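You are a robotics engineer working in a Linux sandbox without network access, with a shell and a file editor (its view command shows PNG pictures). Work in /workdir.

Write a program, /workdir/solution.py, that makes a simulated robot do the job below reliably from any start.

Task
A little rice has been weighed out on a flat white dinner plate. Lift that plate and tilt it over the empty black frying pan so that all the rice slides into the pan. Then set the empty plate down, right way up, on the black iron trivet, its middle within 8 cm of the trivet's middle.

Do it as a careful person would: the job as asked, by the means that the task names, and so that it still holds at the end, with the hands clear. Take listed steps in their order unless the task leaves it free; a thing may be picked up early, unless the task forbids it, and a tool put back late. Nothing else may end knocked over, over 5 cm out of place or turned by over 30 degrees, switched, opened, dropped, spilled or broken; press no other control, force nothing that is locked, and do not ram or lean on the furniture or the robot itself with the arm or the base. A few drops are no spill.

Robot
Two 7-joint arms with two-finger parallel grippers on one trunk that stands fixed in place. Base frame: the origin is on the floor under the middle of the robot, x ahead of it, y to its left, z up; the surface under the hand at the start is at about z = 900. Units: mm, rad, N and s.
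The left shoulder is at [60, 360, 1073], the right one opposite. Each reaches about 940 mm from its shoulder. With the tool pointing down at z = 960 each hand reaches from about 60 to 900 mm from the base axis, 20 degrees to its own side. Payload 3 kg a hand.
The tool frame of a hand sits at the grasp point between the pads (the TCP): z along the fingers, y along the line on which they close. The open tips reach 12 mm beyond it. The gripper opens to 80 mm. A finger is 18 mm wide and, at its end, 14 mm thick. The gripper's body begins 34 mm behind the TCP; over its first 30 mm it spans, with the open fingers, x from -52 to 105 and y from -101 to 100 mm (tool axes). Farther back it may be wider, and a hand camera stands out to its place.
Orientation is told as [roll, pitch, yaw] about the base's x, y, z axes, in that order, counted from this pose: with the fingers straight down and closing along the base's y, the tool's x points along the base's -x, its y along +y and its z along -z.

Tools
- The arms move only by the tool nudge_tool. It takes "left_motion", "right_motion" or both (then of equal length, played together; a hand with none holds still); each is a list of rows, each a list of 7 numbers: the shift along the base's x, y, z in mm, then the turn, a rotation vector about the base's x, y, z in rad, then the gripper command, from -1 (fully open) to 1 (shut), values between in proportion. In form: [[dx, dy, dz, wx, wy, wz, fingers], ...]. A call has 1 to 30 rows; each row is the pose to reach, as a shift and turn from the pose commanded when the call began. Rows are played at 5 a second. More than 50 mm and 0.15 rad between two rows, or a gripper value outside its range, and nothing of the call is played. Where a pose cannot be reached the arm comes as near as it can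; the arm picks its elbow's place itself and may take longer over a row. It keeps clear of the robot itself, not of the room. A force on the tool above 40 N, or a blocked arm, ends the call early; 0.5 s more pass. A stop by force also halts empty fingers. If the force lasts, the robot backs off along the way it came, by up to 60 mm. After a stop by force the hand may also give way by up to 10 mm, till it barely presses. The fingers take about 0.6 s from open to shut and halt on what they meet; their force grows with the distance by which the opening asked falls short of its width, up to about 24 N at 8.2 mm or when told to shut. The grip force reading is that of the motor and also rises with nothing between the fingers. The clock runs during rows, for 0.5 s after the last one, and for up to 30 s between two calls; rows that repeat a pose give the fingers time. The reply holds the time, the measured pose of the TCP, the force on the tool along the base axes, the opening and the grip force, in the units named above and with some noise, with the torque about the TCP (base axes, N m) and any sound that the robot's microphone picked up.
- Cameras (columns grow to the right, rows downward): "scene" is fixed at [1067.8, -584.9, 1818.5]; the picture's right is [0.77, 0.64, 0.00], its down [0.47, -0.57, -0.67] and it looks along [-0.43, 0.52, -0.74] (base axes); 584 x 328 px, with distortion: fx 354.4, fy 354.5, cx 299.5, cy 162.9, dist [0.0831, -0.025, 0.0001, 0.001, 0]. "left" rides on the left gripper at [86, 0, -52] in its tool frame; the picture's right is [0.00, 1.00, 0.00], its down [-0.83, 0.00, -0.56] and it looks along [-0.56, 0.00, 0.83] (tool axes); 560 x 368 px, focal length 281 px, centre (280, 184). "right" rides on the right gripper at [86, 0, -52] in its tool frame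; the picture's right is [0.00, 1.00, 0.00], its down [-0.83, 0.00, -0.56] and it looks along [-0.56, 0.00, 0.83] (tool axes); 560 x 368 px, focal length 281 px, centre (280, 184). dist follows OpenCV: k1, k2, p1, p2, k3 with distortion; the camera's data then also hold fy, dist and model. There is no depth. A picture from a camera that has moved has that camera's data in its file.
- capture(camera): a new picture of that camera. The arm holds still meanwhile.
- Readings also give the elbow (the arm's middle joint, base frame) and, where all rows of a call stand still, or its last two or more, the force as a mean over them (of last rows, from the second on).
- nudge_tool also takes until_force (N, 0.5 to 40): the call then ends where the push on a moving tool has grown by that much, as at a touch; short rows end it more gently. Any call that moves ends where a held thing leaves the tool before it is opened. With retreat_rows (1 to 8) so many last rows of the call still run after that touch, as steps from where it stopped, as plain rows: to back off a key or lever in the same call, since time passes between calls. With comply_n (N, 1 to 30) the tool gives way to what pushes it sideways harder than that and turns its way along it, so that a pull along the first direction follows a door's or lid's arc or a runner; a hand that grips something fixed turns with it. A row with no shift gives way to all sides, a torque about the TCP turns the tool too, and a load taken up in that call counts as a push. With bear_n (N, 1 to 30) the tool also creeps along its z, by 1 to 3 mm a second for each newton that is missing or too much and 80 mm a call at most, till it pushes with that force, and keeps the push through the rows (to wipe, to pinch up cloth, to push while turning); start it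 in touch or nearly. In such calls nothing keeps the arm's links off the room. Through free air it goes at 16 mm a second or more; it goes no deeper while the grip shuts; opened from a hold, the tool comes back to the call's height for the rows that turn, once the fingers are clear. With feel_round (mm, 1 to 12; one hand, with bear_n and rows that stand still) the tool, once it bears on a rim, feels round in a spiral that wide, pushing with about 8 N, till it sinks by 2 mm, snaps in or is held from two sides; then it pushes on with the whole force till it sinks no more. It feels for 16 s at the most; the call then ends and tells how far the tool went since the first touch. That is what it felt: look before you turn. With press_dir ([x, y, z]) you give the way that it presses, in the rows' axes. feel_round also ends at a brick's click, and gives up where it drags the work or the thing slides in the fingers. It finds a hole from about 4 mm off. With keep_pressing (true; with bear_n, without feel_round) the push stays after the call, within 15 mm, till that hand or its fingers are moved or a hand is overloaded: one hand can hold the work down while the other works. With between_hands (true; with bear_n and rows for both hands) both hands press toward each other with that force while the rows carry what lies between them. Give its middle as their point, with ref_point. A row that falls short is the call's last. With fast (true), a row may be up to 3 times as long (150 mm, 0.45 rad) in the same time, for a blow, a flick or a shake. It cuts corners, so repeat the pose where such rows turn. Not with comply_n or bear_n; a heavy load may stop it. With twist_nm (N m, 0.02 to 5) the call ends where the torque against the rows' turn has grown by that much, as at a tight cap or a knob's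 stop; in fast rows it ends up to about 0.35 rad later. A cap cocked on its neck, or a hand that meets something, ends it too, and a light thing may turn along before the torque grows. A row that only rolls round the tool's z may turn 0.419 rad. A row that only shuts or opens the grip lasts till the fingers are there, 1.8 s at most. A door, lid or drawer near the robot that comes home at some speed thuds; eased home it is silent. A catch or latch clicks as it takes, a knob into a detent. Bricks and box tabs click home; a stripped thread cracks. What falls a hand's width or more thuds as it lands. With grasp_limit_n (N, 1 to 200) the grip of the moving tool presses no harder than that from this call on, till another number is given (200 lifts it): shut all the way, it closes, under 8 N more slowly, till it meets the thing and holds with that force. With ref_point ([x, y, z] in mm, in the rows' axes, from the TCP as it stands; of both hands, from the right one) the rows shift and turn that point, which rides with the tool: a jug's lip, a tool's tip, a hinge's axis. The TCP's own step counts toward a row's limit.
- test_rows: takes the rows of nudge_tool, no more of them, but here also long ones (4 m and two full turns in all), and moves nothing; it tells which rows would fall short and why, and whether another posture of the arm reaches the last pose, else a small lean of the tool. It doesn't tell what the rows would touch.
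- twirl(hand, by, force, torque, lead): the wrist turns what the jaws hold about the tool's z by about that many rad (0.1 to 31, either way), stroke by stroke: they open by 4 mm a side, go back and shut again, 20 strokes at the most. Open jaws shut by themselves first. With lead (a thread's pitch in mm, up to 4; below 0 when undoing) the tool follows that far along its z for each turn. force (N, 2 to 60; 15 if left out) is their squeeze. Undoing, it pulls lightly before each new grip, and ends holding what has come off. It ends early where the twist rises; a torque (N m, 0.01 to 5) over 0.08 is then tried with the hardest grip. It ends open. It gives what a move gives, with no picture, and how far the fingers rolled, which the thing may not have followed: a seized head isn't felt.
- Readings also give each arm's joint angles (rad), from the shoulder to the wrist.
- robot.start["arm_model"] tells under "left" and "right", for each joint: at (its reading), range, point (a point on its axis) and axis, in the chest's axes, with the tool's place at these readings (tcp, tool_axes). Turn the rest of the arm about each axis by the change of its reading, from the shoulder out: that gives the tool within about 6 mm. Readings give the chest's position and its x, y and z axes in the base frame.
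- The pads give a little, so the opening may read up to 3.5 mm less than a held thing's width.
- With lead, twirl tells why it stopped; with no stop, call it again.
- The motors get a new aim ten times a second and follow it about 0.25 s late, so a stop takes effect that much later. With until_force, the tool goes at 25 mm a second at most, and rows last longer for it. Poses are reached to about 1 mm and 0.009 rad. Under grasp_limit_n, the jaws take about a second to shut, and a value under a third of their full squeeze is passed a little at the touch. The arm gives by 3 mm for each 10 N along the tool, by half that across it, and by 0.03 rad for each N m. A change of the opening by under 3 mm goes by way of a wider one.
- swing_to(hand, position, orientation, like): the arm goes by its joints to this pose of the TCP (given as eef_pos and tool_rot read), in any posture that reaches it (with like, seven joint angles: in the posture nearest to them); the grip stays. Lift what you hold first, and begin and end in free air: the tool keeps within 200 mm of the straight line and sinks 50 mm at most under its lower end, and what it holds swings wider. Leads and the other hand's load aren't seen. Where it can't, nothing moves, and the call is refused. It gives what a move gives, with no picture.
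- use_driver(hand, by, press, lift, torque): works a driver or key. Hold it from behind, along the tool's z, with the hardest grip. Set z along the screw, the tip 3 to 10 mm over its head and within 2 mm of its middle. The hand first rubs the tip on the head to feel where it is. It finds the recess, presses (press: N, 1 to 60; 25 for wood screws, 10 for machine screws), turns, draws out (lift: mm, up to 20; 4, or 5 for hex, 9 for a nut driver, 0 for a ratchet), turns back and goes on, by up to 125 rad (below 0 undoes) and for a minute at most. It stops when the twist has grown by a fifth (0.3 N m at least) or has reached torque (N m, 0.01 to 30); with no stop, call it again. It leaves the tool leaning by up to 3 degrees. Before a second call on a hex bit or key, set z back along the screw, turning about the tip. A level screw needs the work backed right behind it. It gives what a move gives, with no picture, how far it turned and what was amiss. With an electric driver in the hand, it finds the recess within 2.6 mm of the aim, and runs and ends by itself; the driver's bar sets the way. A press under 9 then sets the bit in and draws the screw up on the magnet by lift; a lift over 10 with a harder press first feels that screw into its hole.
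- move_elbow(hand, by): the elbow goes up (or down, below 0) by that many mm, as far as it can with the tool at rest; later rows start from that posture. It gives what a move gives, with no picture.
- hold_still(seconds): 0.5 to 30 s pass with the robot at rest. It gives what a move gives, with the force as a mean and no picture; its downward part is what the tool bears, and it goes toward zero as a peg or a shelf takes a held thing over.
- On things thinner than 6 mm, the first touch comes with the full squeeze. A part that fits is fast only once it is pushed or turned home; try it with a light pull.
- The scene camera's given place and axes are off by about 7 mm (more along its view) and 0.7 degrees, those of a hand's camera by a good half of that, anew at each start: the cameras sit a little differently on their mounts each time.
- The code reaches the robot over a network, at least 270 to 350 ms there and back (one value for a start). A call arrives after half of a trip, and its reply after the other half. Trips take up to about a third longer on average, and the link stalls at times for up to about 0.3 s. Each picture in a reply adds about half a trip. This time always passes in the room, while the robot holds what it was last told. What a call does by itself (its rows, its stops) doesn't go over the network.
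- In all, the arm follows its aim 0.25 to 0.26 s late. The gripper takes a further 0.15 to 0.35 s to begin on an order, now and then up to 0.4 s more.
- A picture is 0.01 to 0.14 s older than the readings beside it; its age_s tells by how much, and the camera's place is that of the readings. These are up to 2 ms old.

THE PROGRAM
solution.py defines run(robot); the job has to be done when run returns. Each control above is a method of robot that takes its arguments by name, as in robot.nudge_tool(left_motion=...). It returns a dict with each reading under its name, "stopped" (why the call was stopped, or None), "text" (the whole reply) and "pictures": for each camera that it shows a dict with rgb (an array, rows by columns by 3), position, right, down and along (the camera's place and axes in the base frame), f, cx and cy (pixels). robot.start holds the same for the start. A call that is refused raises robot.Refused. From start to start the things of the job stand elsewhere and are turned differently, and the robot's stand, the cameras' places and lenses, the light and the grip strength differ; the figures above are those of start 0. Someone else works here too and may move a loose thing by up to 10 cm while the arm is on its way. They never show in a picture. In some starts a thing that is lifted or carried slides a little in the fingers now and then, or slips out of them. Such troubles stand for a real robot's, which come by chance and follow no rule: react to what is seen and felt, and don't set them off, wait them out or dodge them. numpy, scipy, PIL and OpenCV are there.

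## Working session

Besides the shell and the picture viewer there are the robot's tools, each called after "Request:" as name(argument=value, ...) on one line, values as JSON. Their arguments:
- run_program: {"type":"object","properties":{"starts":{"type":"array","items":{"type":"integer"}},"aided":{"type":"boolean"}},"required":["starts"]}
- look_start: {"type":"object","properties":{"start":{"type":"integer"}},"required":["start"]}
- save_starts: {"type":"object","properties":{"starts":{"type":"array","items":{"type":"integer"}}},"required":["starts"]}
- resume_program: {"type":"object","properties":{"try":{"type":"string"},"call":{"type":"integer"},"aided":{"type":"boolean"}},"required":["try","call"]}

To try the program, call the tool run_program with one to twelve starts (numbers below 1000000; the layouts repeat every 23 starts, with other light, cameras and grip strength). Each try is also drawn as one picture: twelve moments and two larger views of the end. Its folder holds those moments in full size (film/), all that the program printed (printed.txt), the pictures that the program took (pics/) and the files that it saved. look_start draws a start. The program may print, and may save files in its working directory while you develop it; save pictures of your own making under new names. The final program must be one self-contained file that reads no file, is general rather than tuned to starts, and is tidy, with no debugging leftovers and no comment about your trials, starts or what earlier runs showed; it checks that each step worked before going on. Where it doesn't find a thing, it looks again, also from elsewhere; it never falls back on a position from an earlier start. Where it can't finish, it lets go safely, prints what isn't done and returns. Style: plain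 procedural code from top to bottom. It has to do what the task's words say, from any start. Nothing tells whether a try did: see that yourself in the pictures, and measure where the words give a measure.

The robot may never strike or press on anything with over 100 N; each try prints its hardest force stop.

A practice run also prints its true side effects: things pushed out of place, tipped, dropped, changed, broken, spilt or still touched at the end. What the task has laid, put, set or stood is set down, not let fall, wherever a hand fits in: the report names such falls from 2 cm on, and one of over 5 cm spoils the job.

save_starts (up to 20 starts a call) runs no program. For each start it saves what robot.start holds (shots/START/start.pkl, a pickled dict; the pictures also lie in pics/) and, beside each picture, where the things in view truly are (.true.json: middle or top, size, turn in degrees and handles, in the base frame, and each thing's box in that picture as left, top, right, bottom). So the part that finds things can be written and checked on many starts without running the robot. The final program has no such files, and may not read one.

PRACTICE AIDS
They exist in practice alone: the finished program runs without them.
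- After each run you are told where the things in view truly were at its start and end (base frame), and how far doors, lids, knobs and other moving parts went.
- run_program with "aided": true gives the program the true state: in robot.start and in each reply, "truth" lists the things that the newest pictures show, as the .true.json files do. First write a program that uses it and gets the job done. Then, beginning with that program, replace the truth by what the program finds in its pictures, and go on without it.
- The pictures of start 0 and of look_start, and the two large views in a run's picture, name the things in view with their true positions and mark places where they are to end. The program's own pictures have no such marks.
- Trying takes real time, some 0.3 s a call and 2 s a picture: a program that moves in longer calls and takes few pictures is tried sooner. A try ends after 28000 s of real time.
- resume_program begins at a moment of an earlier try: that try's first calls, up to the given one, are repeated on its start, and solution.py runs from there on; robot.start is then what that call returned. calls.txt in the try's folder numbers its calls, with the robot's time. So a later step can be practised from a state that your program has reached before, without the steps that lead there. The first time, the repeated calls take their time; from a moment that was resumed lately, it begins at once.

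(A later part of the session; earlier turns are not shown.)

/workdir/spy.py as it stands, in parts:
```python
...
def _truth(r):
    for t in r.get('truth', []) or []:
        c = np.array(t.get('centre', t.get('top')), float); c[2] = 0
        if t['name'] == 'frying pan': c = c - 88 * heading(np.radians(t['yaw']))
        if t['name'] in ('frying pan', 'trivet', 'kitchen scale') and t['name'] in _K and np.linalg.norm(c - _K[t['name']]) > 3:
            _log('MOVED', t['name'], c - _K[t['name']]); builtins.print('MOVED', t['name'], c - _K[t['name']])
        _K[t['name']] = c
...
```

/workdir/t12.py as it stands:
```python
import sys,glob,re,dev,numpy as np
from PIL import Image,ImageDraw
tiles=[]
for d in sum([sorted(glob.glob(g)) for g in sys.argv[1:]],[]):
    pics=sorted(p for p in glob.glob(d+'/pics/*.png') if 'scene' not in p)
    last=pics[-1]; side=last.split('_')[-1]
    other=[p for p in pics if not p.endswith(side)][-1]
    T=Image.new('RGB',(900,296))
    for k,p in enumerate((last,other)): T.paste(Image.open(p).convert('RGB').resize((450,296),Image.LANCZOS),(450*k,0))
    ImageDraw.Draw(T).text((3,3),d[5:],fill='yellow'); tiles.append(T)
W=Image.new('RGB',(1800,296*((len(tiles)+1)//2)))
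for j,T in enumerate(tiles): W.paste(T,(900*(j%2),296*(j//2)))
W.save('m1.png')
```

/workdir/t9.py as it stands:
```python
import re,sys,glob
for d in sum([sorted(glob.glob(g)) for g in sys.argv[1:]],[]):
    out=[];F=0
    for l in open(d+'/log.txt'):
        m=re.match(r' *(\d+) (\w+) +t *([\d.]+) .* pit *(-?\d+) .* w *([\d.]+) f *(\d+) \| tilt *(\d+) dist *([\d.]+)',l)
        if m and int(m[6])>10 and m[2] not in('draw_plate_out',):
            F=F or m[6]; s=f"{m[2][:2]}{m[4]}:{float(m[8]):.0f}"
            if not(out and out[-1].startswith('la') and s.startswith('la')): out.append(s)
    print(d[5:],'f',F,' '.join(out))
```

```bash
cd /workdir && for f in runs/*/log.txt; do echo -n "$(dirname $f | cut -c6-): "; grep -E "approach_plate" $f | sed -E 's/.*dist *([0-9.]+) side *(-?[0-9]+).*/\1,\2/' | tr '\n' ' '; echo -n '| '; done | fold -w 220; python - <<'EOF'
s=open('spy.py').read()
s=s.replace("if t['name'] in ('frying pan', 'trivet', 'kitchen scale')","if t['name'] in ('frying pan', 'trivet', 'kitchen scale')")
open('spy.py','w').write(s)
EOF
cat main.py spy.py > solution.py; cp main.py main_027.py
```

```text
013_start1: | 013_start10: | 013_start11: | 013_start12: | 013_start6: | 013_start7: | 013_start8: | 013_start9: | 014_start13: 251.1,-3 154.1,5 | 014_start14: 247.6,0 160.1,0 | 015_start15: 249.5,-0 156.5,-0 | 015_start
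16: 245.7,-4 163.2,-3 | 015_start17: 248.0,-3 160.0,-3 | 015_start18: 246.1,-10 243.8,4 161.7,-3 | 015_start19: 244.4,-3 249.7,13 249.8,13 249.8,13 249.8,13 | 015_start20: 252.6,-4 162.8,-6 253.9,-7 164.4,-4 | 015_start2
1: 248.8,-5 159.5,-4 | 015_start22: 250.7,-6 250.7,-6 250.7,-6 250.7,-6 250.7,-6 | 015_start28: 222.5,1 162.4,-5 | 015_start30: 246.0,-0 163.3,-7 252.6,-5 161.9,-7 | 016_start1: 335.5,-87 161.9,-0 | 016_start16: 332.1,-9
4 335.4,-81 335.3,-80 335.3,-80 335.3,-80 | 016_start19: 331.4,-94 329.7,-89 328.3,-88 328.2,-88 328.2,-88 | 016_start28: 314.6,-89 160.8,-5 | 016_start30: 331.1,-91 160.9,-6 508.5,-376 339.4,-99 163.5,-5 | 016_start7: 3
31.4,-94 330.0,-91 330.0,-91 330.0,-91 330.0,-91 | 017_start16: 332.1,-95 159.0,-2 | 017_start17: 333.3,-91 156.4,-2 358.4,71 341.1,-103 341.1,-103 341.1,-103 341.1,-103 | 017_start19: 331.2,-93 153.8,1 | 017_start5: 335
.9,-96 162.1,0 | 017_start7: 331.2,-93 155.9,-2 | 018_start11: 331.4,-91 156.4,0 | 018_start12: 334.1,-84 158.6,3 334.4,-87 159.7,2 339.2,39 328.4,-67 164.4,1 | 018_start16: 332.4,-93 159.0,-1 | 018_start17: 333.0,-94 15
7.5,-2 | 018_start2: 331.7,-91 161.5,1 | 018_start22: 336.7,-97 152.4,-2 | 018_start4: 331.0,-84 160.5,6 | 019_start11: 156.6,0 | 019_start12: 160.4,2 | 019_start17: 157.2,-2 | 019_start23: 161.5,-0 | 019_start24: 161.7,
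-4 | 019_start25: 165.3,1 | 019_start26: 164.4,-3 | 019_start27: 155.9,1 | 020_start28: 161.6,-5 | 020_start30: 162.6,-6 156.4,-8 | 020_start31: 162.2,-8 161.8,-6 | 020_start32: 158.6,4 158.9,6 | 020_start33: 158.2,-2 15
7.4,-0 | 020_start34: 159.6,-2 | 020_start35: 147.8,7 | 020_start36: 158.7,-1 | 020_start37: 162.9,1 | 021_start28: 161.6,-5 200.0,-1 160.8,-4 | 021_start30: 162.8,-6 163.8,-7 | 021_start31: 162.5,-7 | 021_start32: 158.7
,3 158.1,4 | 021_start33: 158.4,-2 159.3,-2 | 021_start36: 158.0,0 | 021_start37: 162.6,1 161.4,-0 | 022_start40: 158.9,-3 | 022_start41: 160.4,1 | 022_start42: 162.8,-3 | 022_start43: 152.2,-2 | 022_start44: 155.2,6 | 0
22_start45: 154.1,-2 | 022_start46: 163.6,-7 | 022_start47: 159.2,-4 | 022_start48: 160.6,2 | 022_start49: 161.4,-8 | 022_start50: 162.3,0 | 022_start51: 161.8,-0 | 026_start100: 152.9,5 | 026_start103: 158.2,2 | 026_sta
rt109: 156.5,1 | 026_start110: 151.9,2 | 
```

Request:
run_program(starts=[120,121,122,123,124,125,126,127,128,129,130,131], aided=true)

```text
start 120: the program ran to its end; ended at 109 s after 57 calls; force stops 0; side effects: none; picture: runs/027_start120/film.png
truly, at the start (base frame, mm): dinner plate middle [588.0, 150.0, 930.0], turned -90.0 degrees; frying pan middle [739.0, -327.0, 943.0], turned -6.0 degrees; trivet top [532.0, 426.0, 918.0], turned -102.0 degrees; trivet middle [532.0, 426.0, 909.0], turned -102.0 degrees; kitchen scale middle [570.0, 150.0, 909.0], turned -90.0 degrees
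truly, at the end (base frame, mm): dinner plate middle [532.0, 427.0, 930.0], turned -61.0 degrees; frying pan middle [739.0, -327.0, 943.0], turned -6.0 degrees; trivet top [532.0, 426.0, 918.0], turned -102.0 degrees; kitchen scale tare button middle [484.0, 95.0, 919.0], slid to -0.0 (shut 0.0, open 2.0); kitchen scale middle [570.0, 150.0, 909.0], turned -90.0 degrees
truly, parts that move: kitchen scale tare button slides from 0 (shut) to 2 (open) mm: -0 at the start, -0 to -0 on the way, -0 at the end; left crockery cupboard door turns from 0 (shut) to 108 (open) degrees: 0 at the start, 0 to 0 on the way, 0 at the end
approach; pour 104; rice False; Done.

start 121: the program ran to its end; ended at 103 s after 49 calls; force stops 0; side effects: none; picture: runs/027_start121/film.png
truly, at the start (base frame, mm): dinner plate middle [663.0, 115.0, 930.0], turned -135.0 degrees; frying pan middle [543.0, -246.0, 943.0], turned -45.0 degrees; trivet top [940.0, 354.0, 918.0], turned -157.0 degrees; kitchen scale middle [651.0, 127.0, 909.0], turned -135.0 degrees
truly, at the end (base frame, mm): dinner plate middle [906.0, 396.0, 930.0], turned -134.0 degrees; frying pan middle [543.0, -246.0, 943.0], turned -45.0 degrees; trivet top [940.0, 354.0, 918.0], turned -157.0 degrees; trivet middle [940.0, 354.0, 909.0], turned -157.0 degrees; kitchen scale middle [651.0, 127.0, 909.0], turned -135.0 degrees; kitchen scale tare button middle [551.0, 149.0, 919.0], slid to -0.0 (shut 0.0, open 2.0)
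truly, parts that move: left crockery cupboard door turns from 0 (shut) to 108 (open) degrees: 0 at the start, 0 to 0 on the way, 0 at the end; kitchen scale tare button slides from 0 (shut) to 2 (open) mm: -0 at the start, -0 to -0 on the way, -0 at the end
approach; pour 104; rice False; Done.

start 122: the program ran to its end; ended at 179 s after 102 calls; force stops 0; side effects: none; picture: runs/027_start122/film.png
truly, at the start (base frame, mm): dinner plate middle [699.0, 79.0, 930.0], turned -135.0 degrees; frying pan middle [390.0, -280.0, 943.0], turned 143.0 degrees; trivet top [896.0, 312.0, 918.0], turned 116.0 degrees; kitchen scale middle [686.0, 92.0, 909.0], turned -135.0 degrees
truly, at the end (base frame, mm): dinner plate middle [894.0, 308.0, 930.0], turned -157.0 degrees; frying pan middle [390.0, -278.0, 943.0], turned 143.0 degrees; trivet top [896.0, 312.0, 918.0], turned 116.0 degrees; trivet middle [896.0, 312.0, 909.0], turned 116.0 degrees; kitchen scale tare button middle [586.0, 114.0, 919.0], slid to -0.0 (shut 0.0, open 2.0); kitchen scale middle [686.0, 92.0, 909.0], turned -135.0 degrees
truly, parts that move: kitchen scale tare button slides from 0 (shut) to 2 (open) mm: -0 at the start, -0 to -0 on the way, -0 at the end; left crockery cupboard door turns from 0 (shut) to 108 (open) degrees: 0 at the start, 0 to 0 on the way, 0 at the end
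approach; pour 90; rice False; Taking the plate anew: the plate slipped out of the fingers.
approach; PUT BACK False; Taking the plate anew: the plate slid in the fingers.
approach; Done.

start 123: the program ran to its end; ended at 105 s after 51 calls; force stops 0; side effects: none; picture: runs/027_start123/film.png
truly, at the start (base frame, mm): dinner plate middle [699.0, 150.0, 930.0], turned -135.0 degrees; frying pan middle [529.0, -230.0, 943.0], turned -32.0 degrees; trivet top [937.0, 421.0, 918.0], turned 91.0 degrees; chilli middle [820.0, -71.0, 939.0], turned 25.0 degrees; kitchen scale middle [686.0, 163.0, 909.0], turned -135.0 degrees
truly, at the end (base frame, mm): dinner plate middle [934.0, 418.0, 930.0], turned -135.0 degrees; frying pan middle [529.0, -230.0, 943.0], turned -32.0 degrees; trivet top [937.0, 421.0, 918.0], turned 91.0 degrees; trivet middle [937.0, 421.0, 909.0], turned 91.0 degrees; kitchen scale middle [686.0, 163.0, 909.0], turned -135.0 degrees
truly, parts that move: kitchen scale tare button slides from 0 (shut) to 2 (open) mm: -0 at the start, -0 to -0 on the way, -0 at the end; left crockery cupboard door turns from 0 (shut) to 108 (open) degrees: 0 at the start, 0 to 0 on the way, 0 at the end
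approach; pour 104; rice False; Done.

start 124: the program ran to its end; ended at 106 s after 51 calls; force stops 0; side effects: none; picture: runs/027_start124/film.png
truly, at the start (base frame, mm): dinner plate middle [663.0, 115.0, 930.0], turned -135.0 degrees; frying pan middle [543.0, -246.0, 943.0], turned -45.0 degrees; trivet top [905.0, 362.0, 918.0], turned -15.0 degrees; chilli middle [785.0, -106.0, 939.0], turned 25.0 degrees
truly, at the end (base frame, mm): dinner plate middle [894.0, 374.0, 930.0], turned -135.0 degrees; frying pan middle [543.0, -246.0, 943.0], turned -45.0 degrees; trivet top [905.0, 362.0, 918.0], turned -15.0 degrees; trivet middle [905.0, 362.0, 909.0], turned -15.0 degrees; kitchen scale middle [651.0, 127.0, 909.0], turned -135.0 degrees
truly, parts that move: kitchen scale tare button slides from 0 (shut) to 2 (open) mm: -0 at the start, -0 to -0 on the way, -0 at the end; left crockery cupboard door turns from 0 (shut) to 108 (open) degrees: 0 at the start, 0 to 0 on the way, 0 at the end
approach; pour 104; rice False; Done.

start 125: the program ran to its end; ended at 133 s after 77 calls; force stops 0; side effects: none; picture: runs/027_start125/film.png
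truly, at the start (base frame, mm): dinner plate middle [734.0, 115.0, 930.0], turned -135.0 degrees; frying pan middle [614.0, -246.0, 943.0], turned -45.0 degrees; trivet top [919.0, 325.0, 918.0], turned -131.0 degrees; chilli middle [856.0, -106.0, 939.0], turned 25.0 degrees
truly, at the end (base frame, mm): dinner plate middle [718.0, 151.0, 930.0], turned -144.0 degrees; frying pan middle [614.0, -246.0, 943.0], turned -45.0 degrees; trivet top [919.0, 325.0, 918.0], turned -131.0 degrees; kitchen scale middle [721.0, 127.0, 909.0], turned -135.0 degrees; trivet middle [919.0, 325.0, 909.0], turned -131.0 degrees
truly, parts that move: kitchen scale tare button slides from 0 (shut) to 2 (open) mm: -0 at the start, -0 to -0 on the way, -0 at the end; left crockery cupboard door turns from 0 (shut) to 108 (open) degrees: 0 at the start, 0 to 0 on the way, 0 at the end
approach; pour 100; rice True; rice True; PUT BACK True; Not done: pouring the rice and setting the plate on the trivet, because the plate does not come to stand on the trivet.

start 126: the program ran to its end; ended at 94 s after 47 calls; force stops 0; side effects: none; picture: runs/027_start126/film.png
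truly, at the start (base frame, mm): dinner plate middle [663.0, 115.0, 930.0], turned -135.0 degrees; frying pan middle [439.0, -207.0, 943.0], turned -66.0 degrees; trivet top [882.0, 317.0, 918.0], turned 2.0 degrees; chilli middle [785.0, -106.0, 939.0], turned 25.0 degrees; kitchen scale middle [651.0, 127.0, 909.0], turned -135.0 degrees
truly, at the end (base frame, mm): dinner plate middle [863.0, 330.0, 930.0], turned -135.0 degrees; frying pan middle [439.0, -207.0, 943.0], turned -66.0 degrees; trivet top [882.0, 317.0, 918.0], turned 2.0 degrees; trivet middle [882.0, 317.0, 909.0], turned 2.0 degrees; kitchen scale middle [651.0, 127.0, 909.0], turned -135.0 degrees
truly, parts that move: kitchen scale tare button slides from 0 (shut) to 2 (open) mm: -0 at the start, -0 to -0 on the way, -0 at the end; left crockery cupboard door turns from 0 (shut) to 108 (open) degrees: 0 at the start, 0 to 0 on the way, 0 at the end
approach; pour 104; rice False; Done.

start 127: the program ran to its end; ended at 102 s after 47 calls; force stops 0; side effects: none; picture: runs/027_start127/film.png
truly, at the start (base frame, mm): dinner plate middle [663.0, 44.0, 930.0], turned -135.0 degrees; frying pan middle [394.0, -274.0, 943.0], turned -130.0 degrees; trivet top [878.0, 294.0, 918.0], turned 126.0 degrees; kitchen scale middle [651.0, 57.0, 909.0], turned -135.0 degrees; trivet middle [878.0, 294.0, 909.0], turned 126.0 degrees; chilli middle [785.0, -177.0, 939.0], turned 25.0 degrees
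truly, at the end (base frame, mm): dinner plate middle [881.0, 297.0, 930.0], turned -135.0 degrees; frying pan middle [394.0, -274.0, 943.0], turned -130.0 degrees; trivet top [878.0, 294.0, 918.0], turned 126.0 degrees; trivet middle [878.0, 294.0, 909.0], turned 126.0 degrees; kitchen scale tare button middle [551.0, 79.0, 919.0], slid to -0.0 (shut 0.0, open 2.0); kitchen scale middle [651.0, 57.0, 909.0], turned -135.0 degrees
truly, parts that move: kitchen scale tare button slides from 0 (shut) to 2 (open) mm: -0 at the start, -0 to -0 on the way, -0 at the end; left crockery cupboard door turns from 0 (shut) to 108 (open) degrees: 0 at the start, 0 to 0 on the way, 0 at the end
approach; pour 104; rice False; Done.

start 128: the program ran to its end; ended at 97 s after 47 calls; force stops 0; side effects: none; picture: runs/027_start128/film.png
truly, at the start (base frame, mm): dinner plate middle [663.0, 115.0, 930.0], turned -135.0 degrees; frying pan middle [446.0, -290.0, 943.0], turned -62.0 degrees; trivet top [857.0, 311.0, 918.0], turned -19.0 degrees; chilli middle [785.0, -106.0, 939.0], turned 25.0 degrees
truly, at the end (base frame, mm): dinner plate middle [856.0, 319.0, 930.0], turned -135.0 degrees; frying pan middle [446.0, -290.0, 943.0], turned -62.0 degrees; trivet top [857.0, 311.0, 918.0], turned -19.0 degrees; trivet middle [857.0, 311.0, 909.0], turned -19.0 degrees; kitchen scale middle [651.0, 127.0, 909.0], turned -135.0 degrees
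truly, parts that move: kitchen scale tare button slides from 0 (shut) to 2 (open) mm: -0 at the start, -0 to -0 on the way, -0 at the end; left crockery cupboard door turns from 0 (shut) to 108 (open) degrees: 0 at the start, 0 to 0 on the way, 0 at the end
approach; pour 104; rice False; Done.

start 129: the program ran to its end; ended at 118 s after 52 calls; force stops 0; side effects: none; picture: runs/027_start129/film.png
truly, at the start (base frame, mm): dinner plate middle [663.0, 115.0, 930.0], turned -135.0 degrees; frying pan middle [502.0, -247.0, 943.0], turned -33.0 degrees; trivet top [897.0, 322.0, 918.0], turned -145.0 degrees
truly, at the end (base frame, mm): dinner plate middle [884.0, 324.0, 930.0], turned -136.0 degrees; frying pan middle [502.0, -247.0, 943.0], turned -33.0 degrees; trivet top [897.0, 322.0, 918.0], turned -145.0 degrees; trivet middle [897.0, 322.0, 909.0], turned -145.0 degrees; kitchen scale middle [651.0, 127.0, 909.0], turned -135.0 degrees
truly, parts that move: kitchen scale tare button slides from 0 (shut) to 2 (open) mm: -0 at the start, -0 to -0 on the way, -0 at the end; left crockery cupboard door turns from 0 (shut) to 108 (open) degrees: 0 at the start, 0 to 0 on the way, 0 at the end
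approach; pour 104; rice True; rice True; Not done: some rice seems to cling to the plate still.

start 130: the program ran to its end; ended at 102 s after 47 calls; force stops 0; side effects: none; picture: runs/027_start130/film.png
truly, at the start (base frame, mm): dinner plate middle [663.0, 115.0, 930.0], turned -135.0 degrees; frying pan middle [365.0, -182.0, 943.0], turned -127.0 degrees; trivet top [894.0, 328.0, 918.0], turned -19.0 degrees
truly, at the end (base frame, mm): dinner plate middle [864.0, 353.0, 930.0], turned -135.0 degrees; frying pan middle [365.0, -182.0, 943.0], turned -127.0 degrees; trivet top [894.0, 328.0, 918.0], turned -19.0 degrees; trivet middle [894.0, 328.0, 909.0], turned -19.0 degrees; kitchen scale middle [651.0, 127.0, 909.0], turned -135.0 degrees
truly, parts that move: kitchen scale tare button slides from 0 (shut) to 2 (open) mm: -0 at the start, -0 to -0 on the way, -0 at the end; left crockery cupboard door turns from 0 (shut) to 108 (open) degrees: 0 at the start, 0 to 0 on the way, 0 at the end
approach; pour 104; rice False; Done.

start 131: the program ran to its end; ended at 99 s after 51 calls; force stops 0; side effects: none; picture: runs/027_start131/film.png
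truly, at the start (base frame, mm): dinner plate middle [734.0, 115.0, 930.0], turned -135.0 degrees; frying pan middle [614.0, -246.0, 943.0], turned -45.0 degrees; trivet top [973.0, 331.0, 918.0], turned 55.0 degrees; kitchen scale tare button middle [622.0, 149.0, 919.0], slid to -0.0 (shut 0.0, open 2.0); kitchen scale middle [721.0, 127.0, 909.0], turned -135.0 degrees
truly, at the end (base frame, mm): dinner plate middle [951.0, 341.0, 930.0], turned -136.0 degrees; frying pan middle [614.0, -246.0, 943.0], turned -45.0 degrees; trivet top [973.0, 331.0, 918.0], turned 55.0 degrees; trivet middle [973.0, 331.0, 909.0], turned 55.0 degrees; kitchen scale middle [721.0, 127.0, 909.0], turned -135.0 degrees
truly, parts that move: kitchen scale tare button slides from 0 (shut) to 2 (open) mm: -0 at the start, -0 to -0 on the way, -0 at the end; left crockery cupboard door turns from 0 (shut) to 108 (open) degrees: 0 at the start, 0 to 0 on the way, 0 at the end
approach; pour 100; rice False; Done.
```

```bash
cd /workdir; python t9.py 'runs/027_*'; cut -c1-200 runs/027_start125/log.txt | grep -v "find plate_map"
```

```text
027_start120 f 28 gr4:100 ta-3:100 ta-6:100 go-6:100 go-6:100 po45:100 po104:100 po104:101 po25:103 se25:103 se25:103 la5:103 se7:104 se7:104 se8:104 se8:104 se8:104 se8:104
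027_start121 f 45 gr4:101 ta-3:101 ta-6:101 go-6:101 go-6:101 po45:100 po104:101 po104:101 po25:102 se25:102 se25:102 la5:101 se8:102 se8:102 se8:102 se8:102
027_start122 f 20 gr4:101 ta-3:109 ta-6:109 go-6:110 go-6:110 po45:112 po90:112 po90:118 po25:125 se25:240 gr3:100 ta-3:109 ta-6:133 ch-6:133 pu-6:169 gr4:100 ta-3:108 ta-5:107 se25:108 se25:108 la5:110 se7:112 se7:112 se8:112 se7:112 se8:112 se8:112
027_start123 f 22 gr4:99 ta-3:107 ta-6:107 go-6:108 go-5:108 po45:109 po104:109 po104:111 po25:112 se25:112 se25:112 la5:112 se7:113 se7:113 se8:113 se8:113 se8:113 se8:113
027_start124 f 28 gr4:100 ta-3:100 ta-6:99 go-6:100 go-6:100 po45:101 po104:100 po104:101 po25:102 se25:102 se25:102 la5:101 se8:101 se8:101 se7:101 se8:102 se8:102 se8:102
027_start125 f 21 gr4:100 ta-2:108 ta-5:108 go-5:108 go-5:109 po45:111 po100:111 po100:113 po25:114 po100:116 po100:115 po100:118 po25:119 se25:118 se25:119 se25:118 se25:119 se25:118 se25:119 se25:119 pu-6:119 pu3:121 se4:121 se4:121
027_start126 f 27 gr4:100 ta-3:107 ta-6:108 go-6:107 go-6:107 po45:107 po104:108 po104:110 po25:110 se25:110 se25:110 la5:110 se8:111 se8:111
027_start127 f 37 gr4:100 ta-3:100 ta-6:100 go-6:102 go-6:101 po45:101 po104:101 po104:101 po25:102 se25:102 se25:102 la5:107 se7:107 se8:107
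027_start128 f 28 gr4:101 ta-3:101 ta-6:102 go-6:101 go-6:101 po45:102 po104:107 po104:108 po25:108 se25:109 se25:108 la5:109 se8:110 se8:110
027_start129 f 44 gr4:101 ta-3:101 ta-6:104 go-6:105 go-6:107 po45:108 po104:114 po104:115 po25:115 po103:115 po104:115 po104:115 po25:126 se25:127 se25:127 la5:127 se7:127 se7:127
027_start130 f 38 gr4:100 ta-3:101 ta-6:100 go-6:100 go-6:100 po45:101 po104:101 po104:101 po25:102 se25:101 se25:102 la5:102 se7:102 se8:102
027_start131 f 35 gr4:101 ta-3:101 ta-6:102 go-6:101 go-6:101 po45:102 po100:102 po100:103 po25:103 se25:103 se25:104 la5:104 se7:104 se7:104 se8:104 se8:104
      find pan_map ['0', '0', '0'] (array([ 561., -192.]), None) err[ 9.2 -8.2]
      find trivet_map ['0', '0', '0'] (array([906., 333.]), None) err[-13.   8.]
      edge (np.float64(-44.8), np.float64(140.0))
  1 swing            t  7.8 [ 512. -471. 1343.] pit  90 Fz  1.3 T-0.02 w79.8 f  0 | tilt  0 dist 750.8 side-482
      joints [ 0.9 -0.4 -0.9  1.6 -0.1  1.8 -1.4]
  2 swing            t 10.9 [ 525.  187. 1190.] pit  45 Fz  0.0 T 0.03 w79.9 f  0 | tilt  0 dist 341.3 side-96
      joints [-1.1 -1.1  0.9  2.4  1.6  1.4  0.2]
  3 measure_plate    t 12.4 [ 525.  187. 1190.] pit  45 Fz  0.5 T 0.01 w79.9 f  0 | tilt  0 dist 341.4 side-95
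      lying (array([723.5, 108.9, 941.5]), 'tilt', 0, 'err[-10.5  -6.1]')
      edge (np.float64(-44.8), np.float64(140.0))
  7 approach_plate   t 17.3 [610. 222. 951.] pit  12 Fz  0.7 T-0.01 w16.4 f  0 | tilt  0 dist 165.2 side-13
 10 draw_plate_out   t 21.2 [642. 190. 943.] pit  12 Fz -0.1 T 0.00 w16.4 f  0 | tilt  0 dist 119.2 side-12
 11 draw_plate_out   t 23.0 [642. 190. 943.] pit  12 Fz  0.1 T-0.07 w 2.5 f 21 | tilt  1 dist 120.0 side-11
 12 draw_plate_out   t 25.7 [620. 252. 941.] pit  12 Fz  0.8 T-0.05 w 2.5 f 21 | tilt  0 dist 119.5 side-11
 13 grip_deep        t 27.5 [621. 252. 942.] pit  12 Fz -0.5 T 0.01 w18.5 f  0 | tilt  0 dist 119.7 side-11
 14 grip_deep        t 29.0 [623. 251. 935.] pit   3 Fz -0.1 T 0.00 w18.5 f  0 | tilt  0 dist 116.3 side-10
 15 grip_deep        t 31.1 [635. 238. 934.] pit   3 Fz -0.1 T-0.00 w18.5 f  0 | tilt  0 dist  99.9 side-11
 16 grip_deep        t 32.9 [634. 238. 933.] pit   4 Fz  0.8 T-0.46 w10.4 f 21 | tilt  1 dist 100.4 side-11
 17 take_plate       t 35.6 [635. 240. 972.] pit  -2 Fz -6.9 T-0.55 w11.6 f 21 | tilt 11 dist 108.2 side -9
 18 take_plate       t 38.3 [ 634.  239. 1040.] pit  -5 Fz -6.3 T-0.66 w12.1 f 21 | tilt 10 dist 108.2 side -9
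      HELD (9, 104)
      find pan_map ['019_right'] (array([ 537., -192.]), '019_right') err[-14.8  -8.2]
      test: left hand would fall short: row 5, 6 (row 5: the arm is stretched; short by 25.0 mm and 0.07 rad; no clear posture reaches the last pose from here; it does with
      test: left hand would fall short: row 5 (row 5: the arm is stretched; short by 6.0 mm and 0.017 rad; another posture of the arm reaches the last pose)
 23 go_over_pan      t 43.4 [ 610.  160. 1040.] pit  -5 Fz -6.7 T-0.66 w12.2 f 21 | tilt 11 dist 108.3 side -8
      HELD (10, 111)
 25 go_over_pan      t 47.0 [ 584.   79. 1042.] pit  -5 Fz -6.1 T-0.64 w12.3 f 21 | tilt 11 dist 109.0 side -8
      HELD (11, 120)
      find pan_map ['026_right'] (array([ 537., -192.]), '026_right') err[-14.8  -8.2]
 27 pour_rice        t 51.9 [ 566.    7. 1119.] pit  45 Fz -6.4 T-0.43 w 7.3 f 21 | tilt 49 dist 110.6 side -8
 28 pour_rice        t 57.6 [ 527. -147. 1177.] pit 100 Fz -6.0 T 0.05 w 3.4 f 21 | tilt 87 dist 111.0 side -5
 29 pour_rice        t 60.1 [ 526. -147. 1176.] pit 100 Fz -5.5 T 0.04 w 3.1 f 21 | tilt 87 dist 113.3 side  2
 30 pour_rice        t 64.5 [ 574.   36. 1155.] pit  25 Fz -6.6 T-0.53 w 8.7 f 21 | tilt 34 dist 114.3 side  4
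      HELD (76, 135)
      RICE True
 32 pour_rice        t 72.3 [ 528. -146. 1176.] pit 100 Fz -5.3 T 0.00 w 3.2 f 21 | tilt 87 dist 115.6 side  3
 33 pour_rice        t 73.3 [ 528. -146. 1177.] pit 100 Fz -6.2 T 0.04 w 3.2 f 21 | tilt 87 dist 114.9 side  3
 34 pour_rice        t 75.8 [ 527. -146. 1176.] pit 100 Fz -6.8 T 0.05 w 3.1 f 21 | tilt 87 dist 117.5 side  4
 35 pour_rice        t 80.3 [ 574.   37. 1156.] pit  25 Fz -5.9 T-0.52 w 8.7 f 21 | tilt 35 dist 118.7 side  4
      HELD (75, 141)
      RICE True
      find trivet_map ['037_right', '038_scene'] (array([912., 321.]), '038_scene') err[-7. -4.]
 39 set_on_trivet    t 86.3 [ 667.  207. 1160.] pit  25 Fz -5.7 T-0.49 w 9.5 f 21 | tilt 37 dist 118.3 side  4
      LANDING -45 edge -143
 41 set_on_trivet    t 90.7 [ 878.  356. 1150.] pit  25 Fz -6.4 T-0.52 w 9.5 f 21 | tilt 37 dist 118.6 side  4
      find trivet_map ['042_left', '043_right', '044_scene'] (array([906., 297.]), '043_right') err[-13. -28.]
      LANDING -45 edge -143
 46 set_on_trivet    t 94.9 [ 864.  339. 1149.] pit  25 Fz -5.1 T-0.54 w 9.6 f 21 | tilt 37 dist 118.5 side  5
      find trivet_map ['047_left', '048_right', '049_scene'] (array([909., 324.]), '047_left') err[-10.  -1.]
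      LANDING -45 edge -143
 51 set_on_trivet    t 99.2 [ 875.  357. 1150.] pit  25 Fz -6.5 T-0.53 w 9.6 f 20 | tilt 37 dist 118.7 side  5
      find trivet_map ['052_left', '053_right', '054_scene'] (array([906., 297.]), '053_right') err[-13. -28.]
      LANDING -45 edge -143
 56 set_on_trivet    t103.4 [ 864.  337. 1150.] pit  25 Fz -6.3 T-0.54 w 9.6 f 21 | tilt 37 dist 118.5 side  5
      find trivet_map ['057_left', '058_right', '059_scene'] (array([909., 324.]), '057_left') err[-10.  -1.]
      LANDING -45 edge -143
 61 set_on_trivet    t107.6 [ 876.  358. 1149.] pit  25 Fz -6.2 T-0.56 w 9.6 f 21 | tilt 37 dist 119.1 side  5
      find trivet_map ['062_left', '063_right', '064_scene'] (array([906., 297.]), '063_right') err[-13. -28.]
      LANDING -45 edge -143
 66 set_on_trivet    t112.0 [ 865.  338. 1150.] pit  25 Fz -6.5 T-0.52 w 9.6 f 21 | tilt 37 dist 119.1 side  5
      find trivet_map ['067_left', '068_right', '069_scene'] (array([909., 324.]), '067_left') err[-10.  -1.]
 70 put_back         t118.1 [ 635.  238. 1025.] pit  -6 Fz -6.0 T-0.72 w12.1 f 21 | tilt 14 dist 118.7 side  4
 71 put_back         t122.2 [635. 239. 944.] pit   3 Fz -3.7 T-0.34 w 4.7 f 21 | tilt  2 dist 120.9 side  4
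 72 settle           t124.1 [635. 239. 940.] pit   4 Fz -2.9 T-0.42 w 3.8 f 21 | tilt  0 dist 121.3 side  4 stopped in row 5 (left hand): the force on the tool changed by as much as was asked; the com
 73 settle           t125.5 [635. 239. 940.] pit   4 Fz -3.1 T-0.39 w 3.8 f 20 | tilt  0 dist 121.3 side  4
 74 withdraw         t128.2 [635. 239. 938.] pit   5 Fz  0.0 T-0.03 w18.0 f  0 | tilt  0 dist 121.0 side  4
 75 withdraw         t130.5 [600. 274. 944.] pit   5 Fz  0.2 T 0.01 w18.0 f  0 | tilt  0 dist 170.8 side  4
 77 withdraw         t132.9 [ 589.  284. 1044.] pit   5 Fz  1.1 T-0.01 w18.0 f  0 | tilt  0 dist 217.7 side  3
```

```bash
cd /workdir && cut -c1-200 runs/027_start122/log.txt | grep -v "find plate_map"; python t12.py 'runs/027_*'; cat t6.py
```

```text
      find pan_map ['0', '0', '0'] (array([ 462., -339.]), None) err[ 1.7 -6. ]
      find trivet_map ['0', '0', '0'] (array([897., 309.]), None) err[ 1. -3.]
      edge (np.float64(-45.2), np.float64(140.0))
  1 swing            t  7.8 [ 413. -618. 1343.] pit  90 Fz -0.8 T 0.02 w80.2 f  0 | tilt  0 dist 859.7 side-597
      joints [ 0.6 -0.5 -1.   1.6 -0.1  1.9 -1.7]
  2 swing            t 10.5 [ 505.  156. 1190.] pit  45 Fz  0.5 T 0.01 w80.1 f  0 | tilt  0 dist 333.4 side-84
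      joints [-0.5 -0.8  0.7  2.5  1.3  0.9  0.3]
  3 measure_plate    t 11.9 [ 505.  156. 1190.] pit  45 Fz  0.4 T-0.01 w80.1 f  0 | tilt  0 dist 333.5 side-85
      lying (array([695.7,  75.5, 939.8]), 'tilt', 0, 'err[-3.3 -3.5]')
      edge (np.float64(-45.2), np.float64(140.0))
  7 approach_plate   t 16.8 [583. 189. 952.] pit  12 Fz  0.3 T 0.04 w15.8 f  0 | tilt  0 dist 161.0 side -4
 10 draw_plate_out   t 20.5 [614. 157. 943.] pit  12 Fz -0.3 T-0.01 w15.8 f  0 | tilt  0 dist 115.6 side -5
 11 draw_plate_out   t 22.2 [614. 157. 943.] pit  12 Fz  0.6 T-0.04 w 2.6 f 21 | tilt  1 dist 115.7 side -5
 12 draw_plate_out   t 24.8 [593. 220. 943.] pit  12 Fz  0.4 T 0.00 w 2.6 f 20 | tilt  1 dist 115.9 side -5
 13 grip_deep        t 26.7 [594. 220. 943.] pit  12 Fz -0.3 T 0.01 w17.8 f  0 | tilt  0 dist 115.2 side -4
 14 grip_deep        t 28.1 [596. 218. 936.] pit   3 Fz  0.5 T-0.02 w17.8 f  0 | tilt  0 dist 111.9 side -4
 15 grip_deep        t 30.4 [606. 208. 934.] pit   3 Fz -0.6 T 0.01 w17.8 f  0 | tilt  0 dist 100.1 side -4 stopped in row 6 (left hand): the force on the tool changed by as much as was asked; the com
 16 grip_deep        t 32.3 [605. 209. 933.] pit   4 Fz  0.3 T-0.50 w 8.8 f 20 | tilt  1 dist 100.6 side -4
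 17 take_plate       t 35.0 [606. 208. 973.] pit  -3 Fz -6.5 T-0.62 w10.7 f 21 | tilt 11 dist 109.0 side -2
 18 take_plate       t 37.6 [ 606.  208. 1040.] pit  -6 Fz -6.2 T-0.70 w11.2 f 21 | tilt  8 dist 108.9 side -3
      HELD (8, 109)
      find pan_map ['019_right'] (array([ 453., -336.]), '019_right') err[-7.3 -3. ]
      test: left hand would fall short: row 5, 6 (row 5: the arm is stretched; short by 102.0 mm and 0.349 rad; no clear posture reaches the last pose from here)
      test: left hand would fall short: row 5, 6 (row 5: the arm is stretched; short by 82.0 mm and 0.279 rad; no clear posture reaches the last pose from here; it does wit
      test: left hand would fall short: row 5, 6 (row 5: the arm is stretched; short by 49.0 mm and 0.157 rad; no clear posture reaches the last pose from here; it does wit
      test: left hand would fall short: row 5, 6 (row 5: the arm is stretched; short by 20.0 mm and 0.052 rad; no clear posture reaches the last pose from here; it does wit
 25 go_over_pan      t 43.0 [ 551.   81. 1041.] pit  -6 Fz -6.2 T-0.60 w12.6 f 21 | tilt 12 dist 110.4 side -3
      HELD (12, 114)
 27 go_over_pan      t 46.5 [ 494.  -47. 1041.] pit  -6 Fz -6.9 T-0.66 w12.6 f 21 | tilt 12 dist 110.4 side -3
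      HELD (12, 119)
      find pan_map ['028_right'] (array([ 453., -339.]), '028_right') err[-7.3 -6. ]
 29 pour_rice        t 51.5 [ 478. -120. 1118.] pit  45 Fz -6.4 T-0.42 w 8.0 f 21 | tilt 51 dist 112.4 side -3
 30 pour_rice        t 56.5 [ 453. -235. 1173.] pit  90 Fz -5.3 T-0.06 w 3.1 f 21 | tilt 81 dist 112.4 side -3
 31 pour_rice        t 59.1 [ 453. -235. 1172.] pit  90 Fz -6.8 T-0.03 w 2.7 f 21 | tilt 81 dist 117.6 side -3
 32 pour_rice        t 63.2 [ 485.  -91. 1155.] pit  25 Fz -6.9 T-0.55 w 9.1 f 21 | tilt 38 dist 124.8 side -3
      HELD (38, 130)
      RICE False
      find trivet_map ['034_right', '035_scene'] (array([891., 309.]), '035_scene') err[-5. -3.]
 36 set_on_trivet    t 68.5 [ 632.  162. 1162.] pit  25 Fz -0.7 T-0.01 w 0.0 f 17 | tilt  0 dist 239.8 side -6 heard: click stopped in row 14 (left hand): the held thing left the tool; the commanded p
 37 withdraw         t 70.6 [ 632.  163. 1162.] pit  25 Fz  0.4 T 0.03 w18.0 f  0 | tilt  0 dist 239.3 side -5
 38 withdraw         t 72.8 [ 602.  197. 1184.] pit  25 Fz -0.2 T-0.02 w18.0 f  0 | tilt  0 dist 275.6 side -5
 40 withdraw         t 75.2 [ 593.  208. 1285.] pit  25 Fz  0.1 T 0.03 w18.0 f  0 | tilt  0 dist 374.7 side -5
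 41 measure_plate    t 77.5 [ 478.  210. 1190.] pit  45 Fz  0.3 T-0.01 w80.2 f  0 | tilt  0 dist 338.4 side-76
      lying (array([672.4, 116.4, 941.5]), 'tilt', 0, 'err[-2.6 -3.6]')
 45 approach_plate   t 82.3 [561. 230. 952.] pit  12 Fz  0.1 T 0.02 w16.2 f  0 | tilt  0 dist 160.0 side -4
 48 draw_plate_out   t 86.1 [592. 198. 942.] pit  12 Fz -0.4 T 0.03 w16.2 f  0 | tilt  0 dist 115.1 side -4
 49 draw_plate_out   t 87.9 [591. 199. 941.] pit  12 Fz  0.0 T-0.04 w 2.8 f 21 | tilt  0 dist 115.2 side -4
 50 draw_plate_out   t 89.2 [587. 213. 941.] pit  12 Fz -0.3 T 0.02 w 2.8 f 21 | tilt  0 dist 115.4 side -4
 51 grip_deep        t 91.1 [587. 213. 942.] pit  12 Fz  0.4 T-0.01 w18.0 f  0 | tilt  0 dist 115.6 side -4
 52 grip_deep        t 92.5 [588. 212. 934.] pit   3 Fz  0.9 T-0.01 w18.0 f  0 | tilt  0 dist 112.7 side -3
 53 grip_deep        t 94.6 [600. 199. 932.] pit   3 Fz -0.2 T 0.00 w18.0 f  0 | tilt  0 dist 100.2 side -4
 54 grip_deep        t 96.5 [601. 199. 933.] pit   3 Fz  5.6 T-0.29 w10.2 f 21 | tilt  0 dist  99.7 side -4
 55 take_plate       t 99.1 [601. 198. 971.] pit  -3 Fz -5.4 T-0.59 w10.2 f 21 | tilt 10 dist 109.3 side -3
 56 take_plate       t101.8 [ 602.  200. 1040.] pit  -6 Fz -4.5 T-0.42 w10.0 f 21 | tilt 29 dist 132.7 side -1
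      HELD (28, 144)
 58 check_level      t104.2 [ 602.  200. 1040.] pit  -6 Fz -5.1 T-0.36 w 9.9 f 21 | tilt 29 dist 132.6 side -1
 59 put_back         t106.7 [ 601.  198. 1021.] pit  -6 Fz -0.1 T 0.00 w 0.0 f 17 | tilt  0 dist 169.4 side -1 stopped in row 6 (left hand): the held thing left the tool; the commanded pose is now the
 60 withdraw         t108.5 [ 600.  198. 1021.] pit  -6 Fz -0.1 T 0.04 w18.1 f  0 | tilt  0 dist 169.4 side -1
 61 withdraw         t110.7 [ 566.  234. 1019.] pit  -6 Fz -0.1 T-0.01 w18.1 f  0 | tilt  0 dist 212.2 side -1
 63 withdraw         t113.1 [ 555.  244. 1118.] pit  -6 Fz -0.5 T-0.01 w18.1 f  0 | tilt  0 dist 279.9 side -1
 64 measure_plate    t116.4 [ 470.  203. 1190.] pit  45 Fz -0.4 T 0.06 w80.2 f  0 | tilt  0 dist 364.0 side-89
      lying (array([699.7,  94.7, 941.5]), 'tilt', 0, 'err[-2.3 -3.3]')
 68 approach_plate   t121.4 [588. 208. 951.] pit  12 Fz  0.3 T-0.01 w16.2 f  0 | tilt  0 dist 159.4 side -3
 71 draw_plate_out   t125.1 [618. 177. 942.] pit  12 Fz  1.2 T-0.01 w16.2 f  0 | tilt  0 dist 115.4 side -4
 72 draw_plate_out   t127.0 [618. 177. 942.] pit  12 Fz  0.3 T-0.07 w 2.7 f 21 | tilt  1 dist 116.3 side -5
 73 draw_plate_out   t129.2 [602. 227. 942.] pit  12 Fz -0.1 T-0.03 w 2.7 f 21 | tilt  1 dist 115.6 side -5
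 74 grip_deep        t131.1 [602. 228. 942.] pit  12 Fz -0.3 T 0.03 w17.5 f  0 | tilt  0 dist 115.4 side -4
 75 grip_deep        t132.5 [604. 226. 935.] pit   3 Fz  0.1 T 0.01 w17.5 f  0 | tilt  0 dist 113.2 side -4
 76 grip_deep        t134.9 [614. 214. 932.] pit   3 Fz -0.5 T 0.01 w17.5 f  0 | tilt  0 dist 100.0 side -4 stopped in row 6 (left hand): the force on the tool changed by as much as was asked; the com
 77 grip_deep        t136.8 [614. 215. 932.] pit   4 Fz  1.9 T-0.44 w 8.6 f 22 | tilt  3 dist  99.9 side -4
 78 take_plate       t139.4 [614. 215. 972.] pit  -3 Fz -6.3 T-0.66 w11.1 f 21 | tilt  9 dist 107.7 side -2
 79 take_plate       t142.1 [ 614.  215. 1040.] pit  -5 Fz -6.4 T-0.65 w11.3 f 21 | tilt  8 dist 107.4 side -1
      HELD (8, 107)
      find pan_map ['080_right'] (array([ 453., -333.]), '080_right') err[-7.3 -2. ]
      find trivet_map ['081_right', '082_scene'] (array([891., 309.]), '082_scene') err[-5. -3.]
 83 set_on_trivet    t147.2 [ 647.  181. 1160.] pit  25 Fz -6.8 T-0.42 w 9.8 f 21 | tilt 35 dist 108.5 side -2
      LANDING -45 edge -140
 85 set_on_trivet    t150.7 [ 857.  343. 1148.] pit  25 Fz -6.6 T-0.52 w 9.8 f 21 | tilt 35 dist 107.6 side -1
      find trivet_map ['086_left', '087_right', '088_scene'] (array([891., 312.]), '086_left') err[-5.  0.]
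 89 land_plate       t155.5 [ 829.  373. 1019.] pit   5 Fz -5.8 T-0.60 w11.4 f 21 | tilt 20 dist 109.7 side -2
 90 land_plate       t159.4 [815. 386. 949.] pit   7 Fz -4.7 T-0.38 w 4.6 f 21 | tilt  3 dist 112.1 side -2
 91 settle           t161.7 [814. 386. 938.] pit   7 Fz -2.6 T-0.40 w 3.4 f 21 | tilt  0 dist 111.7 side -2 stopped in row 7 (left hand): the force on the tool changed by as much as was asked; the com
 92 settle           t163.2 [814. 386. 938.] pit   7 Fz -4.5 T-0.37 w 3.4 f 21 | tilt  0 dist 111.6 side -2
 93 settle           t164.6 [814. 386. 938.] pit   8 Fz -2.5 T-0.42 w 3.4 f 21 | tilt  0 dist 111.7 side -2 stopped in row 3 (left hand): the force on the tool changed by as much as was asked; the com
 94 settle           t166.1 [814. 386. 938.] pit   7 Fz -3.5 T-0.38 w 3.4 f 21 | tilt  0 dist 111.7 side -2
 95 settle           t167.4 [815. 386. 938.] pit   8 Fz -2.4 T-0.37 w 3.1 f 21 | tilt  0 dist 111.5 side -2 stopped in row 3 (left hand): the force on the tool changed by as much as was asked; the com
 96 settle           t168.9 [815. 386. 938.] pit   8 Fz -2.9 T-0.38 w 3.1 f 21 | tilt  0 dist 111.6 side -2
 97 withdraw         t170.7 [815. 386. 938.] pit   8 Fz  0.3 T-0.03 w18.2 f  0 | tilt  0 dist 111.7 side -2
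 98 withdraw         t172.9 [780. 421. 947.] pit   8 Fz  0.3 T 0.04 w18.2 f  0 | tilt  0 dist 161.6 side -2
100 withdraw         t175.3 [ 769.  432. 1047.] pit   8 Fz -0.1 T 0.02 w18.2 f  0 | tilt  0 dist 211.2 side -2
101 plate_on_trivet  t178.2 [ 694.  381. 1190.] pit  45 Fz  0.1 T 0.03 w80.0 f  0 | tilt  0 dist 335.9 side-90
      lying (array([891.4, 304.3, 941.3]), 'tilt', 0, 'err[-2.6 -3.7]')
import sys,pickle,glob,re,main
from main import *
from PIL import Image,ImageDraw
src=open('main.py').read(); a=src.index('def rice_on_plate'); b=src.index('# ---------------------------------------------------------------- moving')
code=re.sub(r'return bool\((.*)\)\n',r'return (\1),darker,face,facing(rim)*10,seen&(spokes@unit(centre-grip[0])>0.7*PLATE_RADIUS)\n',src[a:b]).replace('def rice_on_plate','def dbg'); exec(code)
tiles=[]
for f in sum([sorted(glob.glob(g)) for g in sys.argv[1:]],[]):
    pic,pose=pickle.load(open(f,'rb')); out=dbg(pic,pose)
    c=project(pic,pose[0]+110*pose[1][:,2]); S=int(170*pic['f']/np.linalg.norm(pose[0]+110*pose[1][:,2]-pic['position']))
    x,y=np.nan_to_num(c).astype(int)
    im=Image.fromarray(pic['rgb']).crop((x-S,y-S,x+S,y+S)).resize((300,300),Image.BICUBIC)
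    T=Image.new('RGB',(600,300)); T.paste(im,(0,0))
    if out is None: txt='None'
    else:
        r,d,face,v,seen=out; d=d*seen
        nrm=np.cross(face[-1,0]-face[-1,240],face[-1,120]-face[-1,360]); nrm/=np.linalg.norm(nrm); ray=pic['position']-face[-1].mean(0)
        txt=f'{r} {d.max():.2f} {(d>.08).sum()} {(d>.12).sum()} cos{nrm@ray/np.linalg.norm(ray):.2f}'
        dr=ImageDraw.Draw(T); q=(project(pic,face)-[x-S,y-S]+.5)*150/S
        T.paste(im,(300,0))
        for pt in q[-1][::6]: dr.point((pt[0]+300,pt[1]),fill='lime')
        for pt in q[d>.08]: dr.point((pt[0]+300,pt[1]),fill='blue')
        for pt in q[d>.12]: dr.point((pt[0]+300,pt[1]),fill='red')
        txt+=f' {v.round(0)}'
    print(f,txt)
    ImageDraw.Draw(T).text((3,3),f[5:]+'  '+txt,fill='yellow'); tiles.append(T)
W=Image.new('RGB',(1800,300*((len(tiles)+2)//3)))
for j,T in enumerate(tiles): W.paste(T,(600*(j%3),300*(j//3)))
W.save('m0.png')
```

```bash
cd /workdir && python t6.py 'runs/027_start125/rice*.pkl' 'runs/027_start129/rice*.pkl' 'runs/027_start122/rice*.pkl' 'runs/027_start123/rice*.pkl'; cut -c1-200 runs/027_start129/log.txt | grep -v "find plate_map" | sed -n 12,60p
```

```text
runs/027_start125/rice_031_right.pkl True 0.12 4 0 cos0.92 [ -1. -10.   1.]
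runs/027_start125/rice_036_right.pkl True 0.12 8 2 cos0.93 [ -1. -10.   2.]
runs/027_start129/rice_029_right.pkl True 0.43 27 20 cos0.70 [-1. -3. 10.]
runs/027_start129/rice_034_right.pkl True 0.19 11 4 cos0.72 [-1. -3. 10.]
runs/027_start122/rice_033_right.pkl False 0.03 0 0 cos0.91 [-1. -6.  8.]
runs/027_start123/rice_029_right.pkl False 0.04 0 0 cos0.85 [-2. -5.  9.]
 10 draw_plate_out   t 21.2 [582. 190. 942.] pit  12 Fz -0.1 T 0.01 w15.4 f  0 | tilt  0 dist 110.9 side -4 stopped in row 9 (left hand): the force on the tool changed by as much as was asked; the com
 11 draw_plate_out   t 22.9 [582. 190. 942.] pit  12 Fz  0.6 T-0.04 w 2.6 f 44 | tilt  1 dist 112.4 side -4
 12 draw_plate_out   t 25.6 [560. 251. 944.] pit  12 Fz -0.6 T-0.04 w 2.6 f 44 | tilt  1 dist 111.9 side -4
 13 grip_deep        t 27.3 [559. 251. 944.] pit  12 Fz  0.1 T 0.01 w17.9 f  0 | tilt  0 dist 111.9 side -4
 14 grip_deep        t 28.9 [563. 250. 935.] pit   3 Fz -1.5 T 0.05 w17.9 f  0 | tilt  0 dist 107.6 side -2
 15 grip_deep        t 31.3 [574. 238. 935.] pit   3 Fz  0.1 T-0.01 w17.9 f  0 | tilt  0 dist  99.4 side -3 stopped in row 6 (left hand): the force on the tool changed by as much as was asked; the com
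 16 grip_deep        t 33.9 [573. 238. 935.] pit   4 Fz -0.2 T-0.61 w 7.3 f 44 | tilt  4 dist 101.4 side -3
 17 take_plate       t 36.7 [573. 239. 976.] pit  -3 Fz -6.6 T-0.62 w 7.2 f 44 | tilt 12 dist 101.3 side -2
 18 take_plate       t 40.2 [ 573.  238. 1041.] pit  -6 Fz -6.4 T-0.66 w 5.1 f 44 | tilt 14 dist 104.5 side -2
      HELD (-15, 154)
      find pan_map ['019_right'] (array([ 429., -210.]), '019_right') err[  0.8 -10.9]
 21 go_over_pan      t 45.0 [ 558.  124. 1042.] pit  -6 Fz -6.0 T-0.60 w 5.1 f 44 | tilt 14 dist 105.1 side -3
      HELD (-14, 106)
 23 go_over_pan      t 49.1 [ 541.   10. 1042.] pit  -6 Fz -6.2 T-0.67 w 3.6 f 44 | tilt 14 dist 107.3 side -2
      HELD (-14, 121)
      find pan_map ['024_right'] (array([ 429., -207.]), '024_right') err[ 0.8 -7.9]
 25 pour_rice        t 54.1 [ 505.  -54. 1119.] pit  45 Fz -5.8 T-0.50 w 3.6 f 44 | tilt 37 dist 107.6 side -2
 26 pour_rice        t 60.2 [ 422. -207. 1177.] pit 104 Fz -6.4 T 0.19 w 2.5 f 44 | tilt 92 dist 114.2 side -2
 27 pour_rice        t 62.7 [ 420. -204. 1176.] pit 104 Fz -5.4 T 0.11 w 2.5 f 44 | tilt 92 dist 114.7 side -1
 28 pour_rice        t 67.2 [ 521.  -28. 1156.] pit  25 Fz -6.9 T-0.66 w 2.6 f 43 | tilt 17 dist 115.0 side -1
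      HELD (17, 120)
      RICE True
 30 pour_rice        t 75.0 [ 421. -208. 1178.] pit 103 Fz -5.3 T 0.08 w 2.5 f 44 | tilt 92 dist 114.7 side -2
 31 pour_rice        t 76.3 [ 421. -208. 1177.] pit 104 Fz -6.8 T 0.11 w 2.5 f 44 | tilt 93 dist 115.3 side -2
 32 pour_rice        t 78.9 [ 420. -208. 1176.] pit 104 Fz -6.5 T 0.07 w 2.5 f 44 | tilt 92 dist 114.7 side -1
 33 pour_rice        t 83.5 [ 520.  -28. 1156.] pit  25 Fz -6.3 T-0.72 w 1.5 f 44 | tilt 17 dist 126.3 side -1
      HELD (17, 131)
      RICE True
      find trivet_map ['035_right', '036_scene'] (array([891., 315.]), '035_right') err[-6. -7.]
 37 set_on_trivet    t 90.1 [ 606.  206. 1160.] pit  25 Fz -5.9 T-0.64 w 1.5 f 44 | tilt 17 dist 126.9 side -0
      LANDING -45 edge -134
 39 set_on_trivet    t 94.0 [ 835.  369. 1150.] pit  25 Fz -5.7 T-0.69 w 1.5 f 44 | tilt 17 dist 126.9 side -1
      find trivet_map ['040_left', '041_right', '042_scene'] (array([900., 297.]), '041_right') err[  3. -25.]
 43 land_plate       t 98.9 [ 806.  398. 1017.] pit   5 Fz -6.0 T-0.67 w 1.5 f 44 | tilt  3 dist 126.6 side -0
 44 land_plate       t102.8 [793. 412. 948.] pit   7 Fz -5.4 T-0.76 w 1.6 f 44 | tilt  1 dist 126.8 side -0
 45 settle           t105.1 [794. 412. 940.] pit   7 Fz -3.7 T-0.56 w 1.5 f 43 | tilt  1 dist 126.6 side -0 stopped in row 6 (left hand): the force on the tool changed by as much as was asked; the com
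 46 settle           t106.6 [793. 412. 941.] pit   7 Fz -2.1 T-0.56 w 1.5 f 44 | tilt  1 dist 126.7 side -1
 47 withdraw         t108.9 [793. 412. 941.] pit   7 Fz -0.3 T 0.01 w17.6 f  0 | tilt  0 dist 126.8 side -0
 48 withdraw         t111.3 [759. 447. 949.] pit   8 Fz -0.7 T 0.04 w17.6 f  0 | tilt  0 dist 176.9 side -0
 50 withdraw         t113.8 [ 747.  457. 1050.] pit   8 Fz -1.1 T-0.04 w17.6 f  0 | tilt  0 dist 225.6 side -2
 51 plate_on_trivet  t116.8 [ 692.  384. 1190.] pit  46 Fz  0.2 T-0.01 w79.7 f  0 | tilt  0 dist 328.3 side-91
      lying (array([885.2, 317.2, 943.2]), 'tilt', 0, 'err[ 1.2 -6.8]')
```

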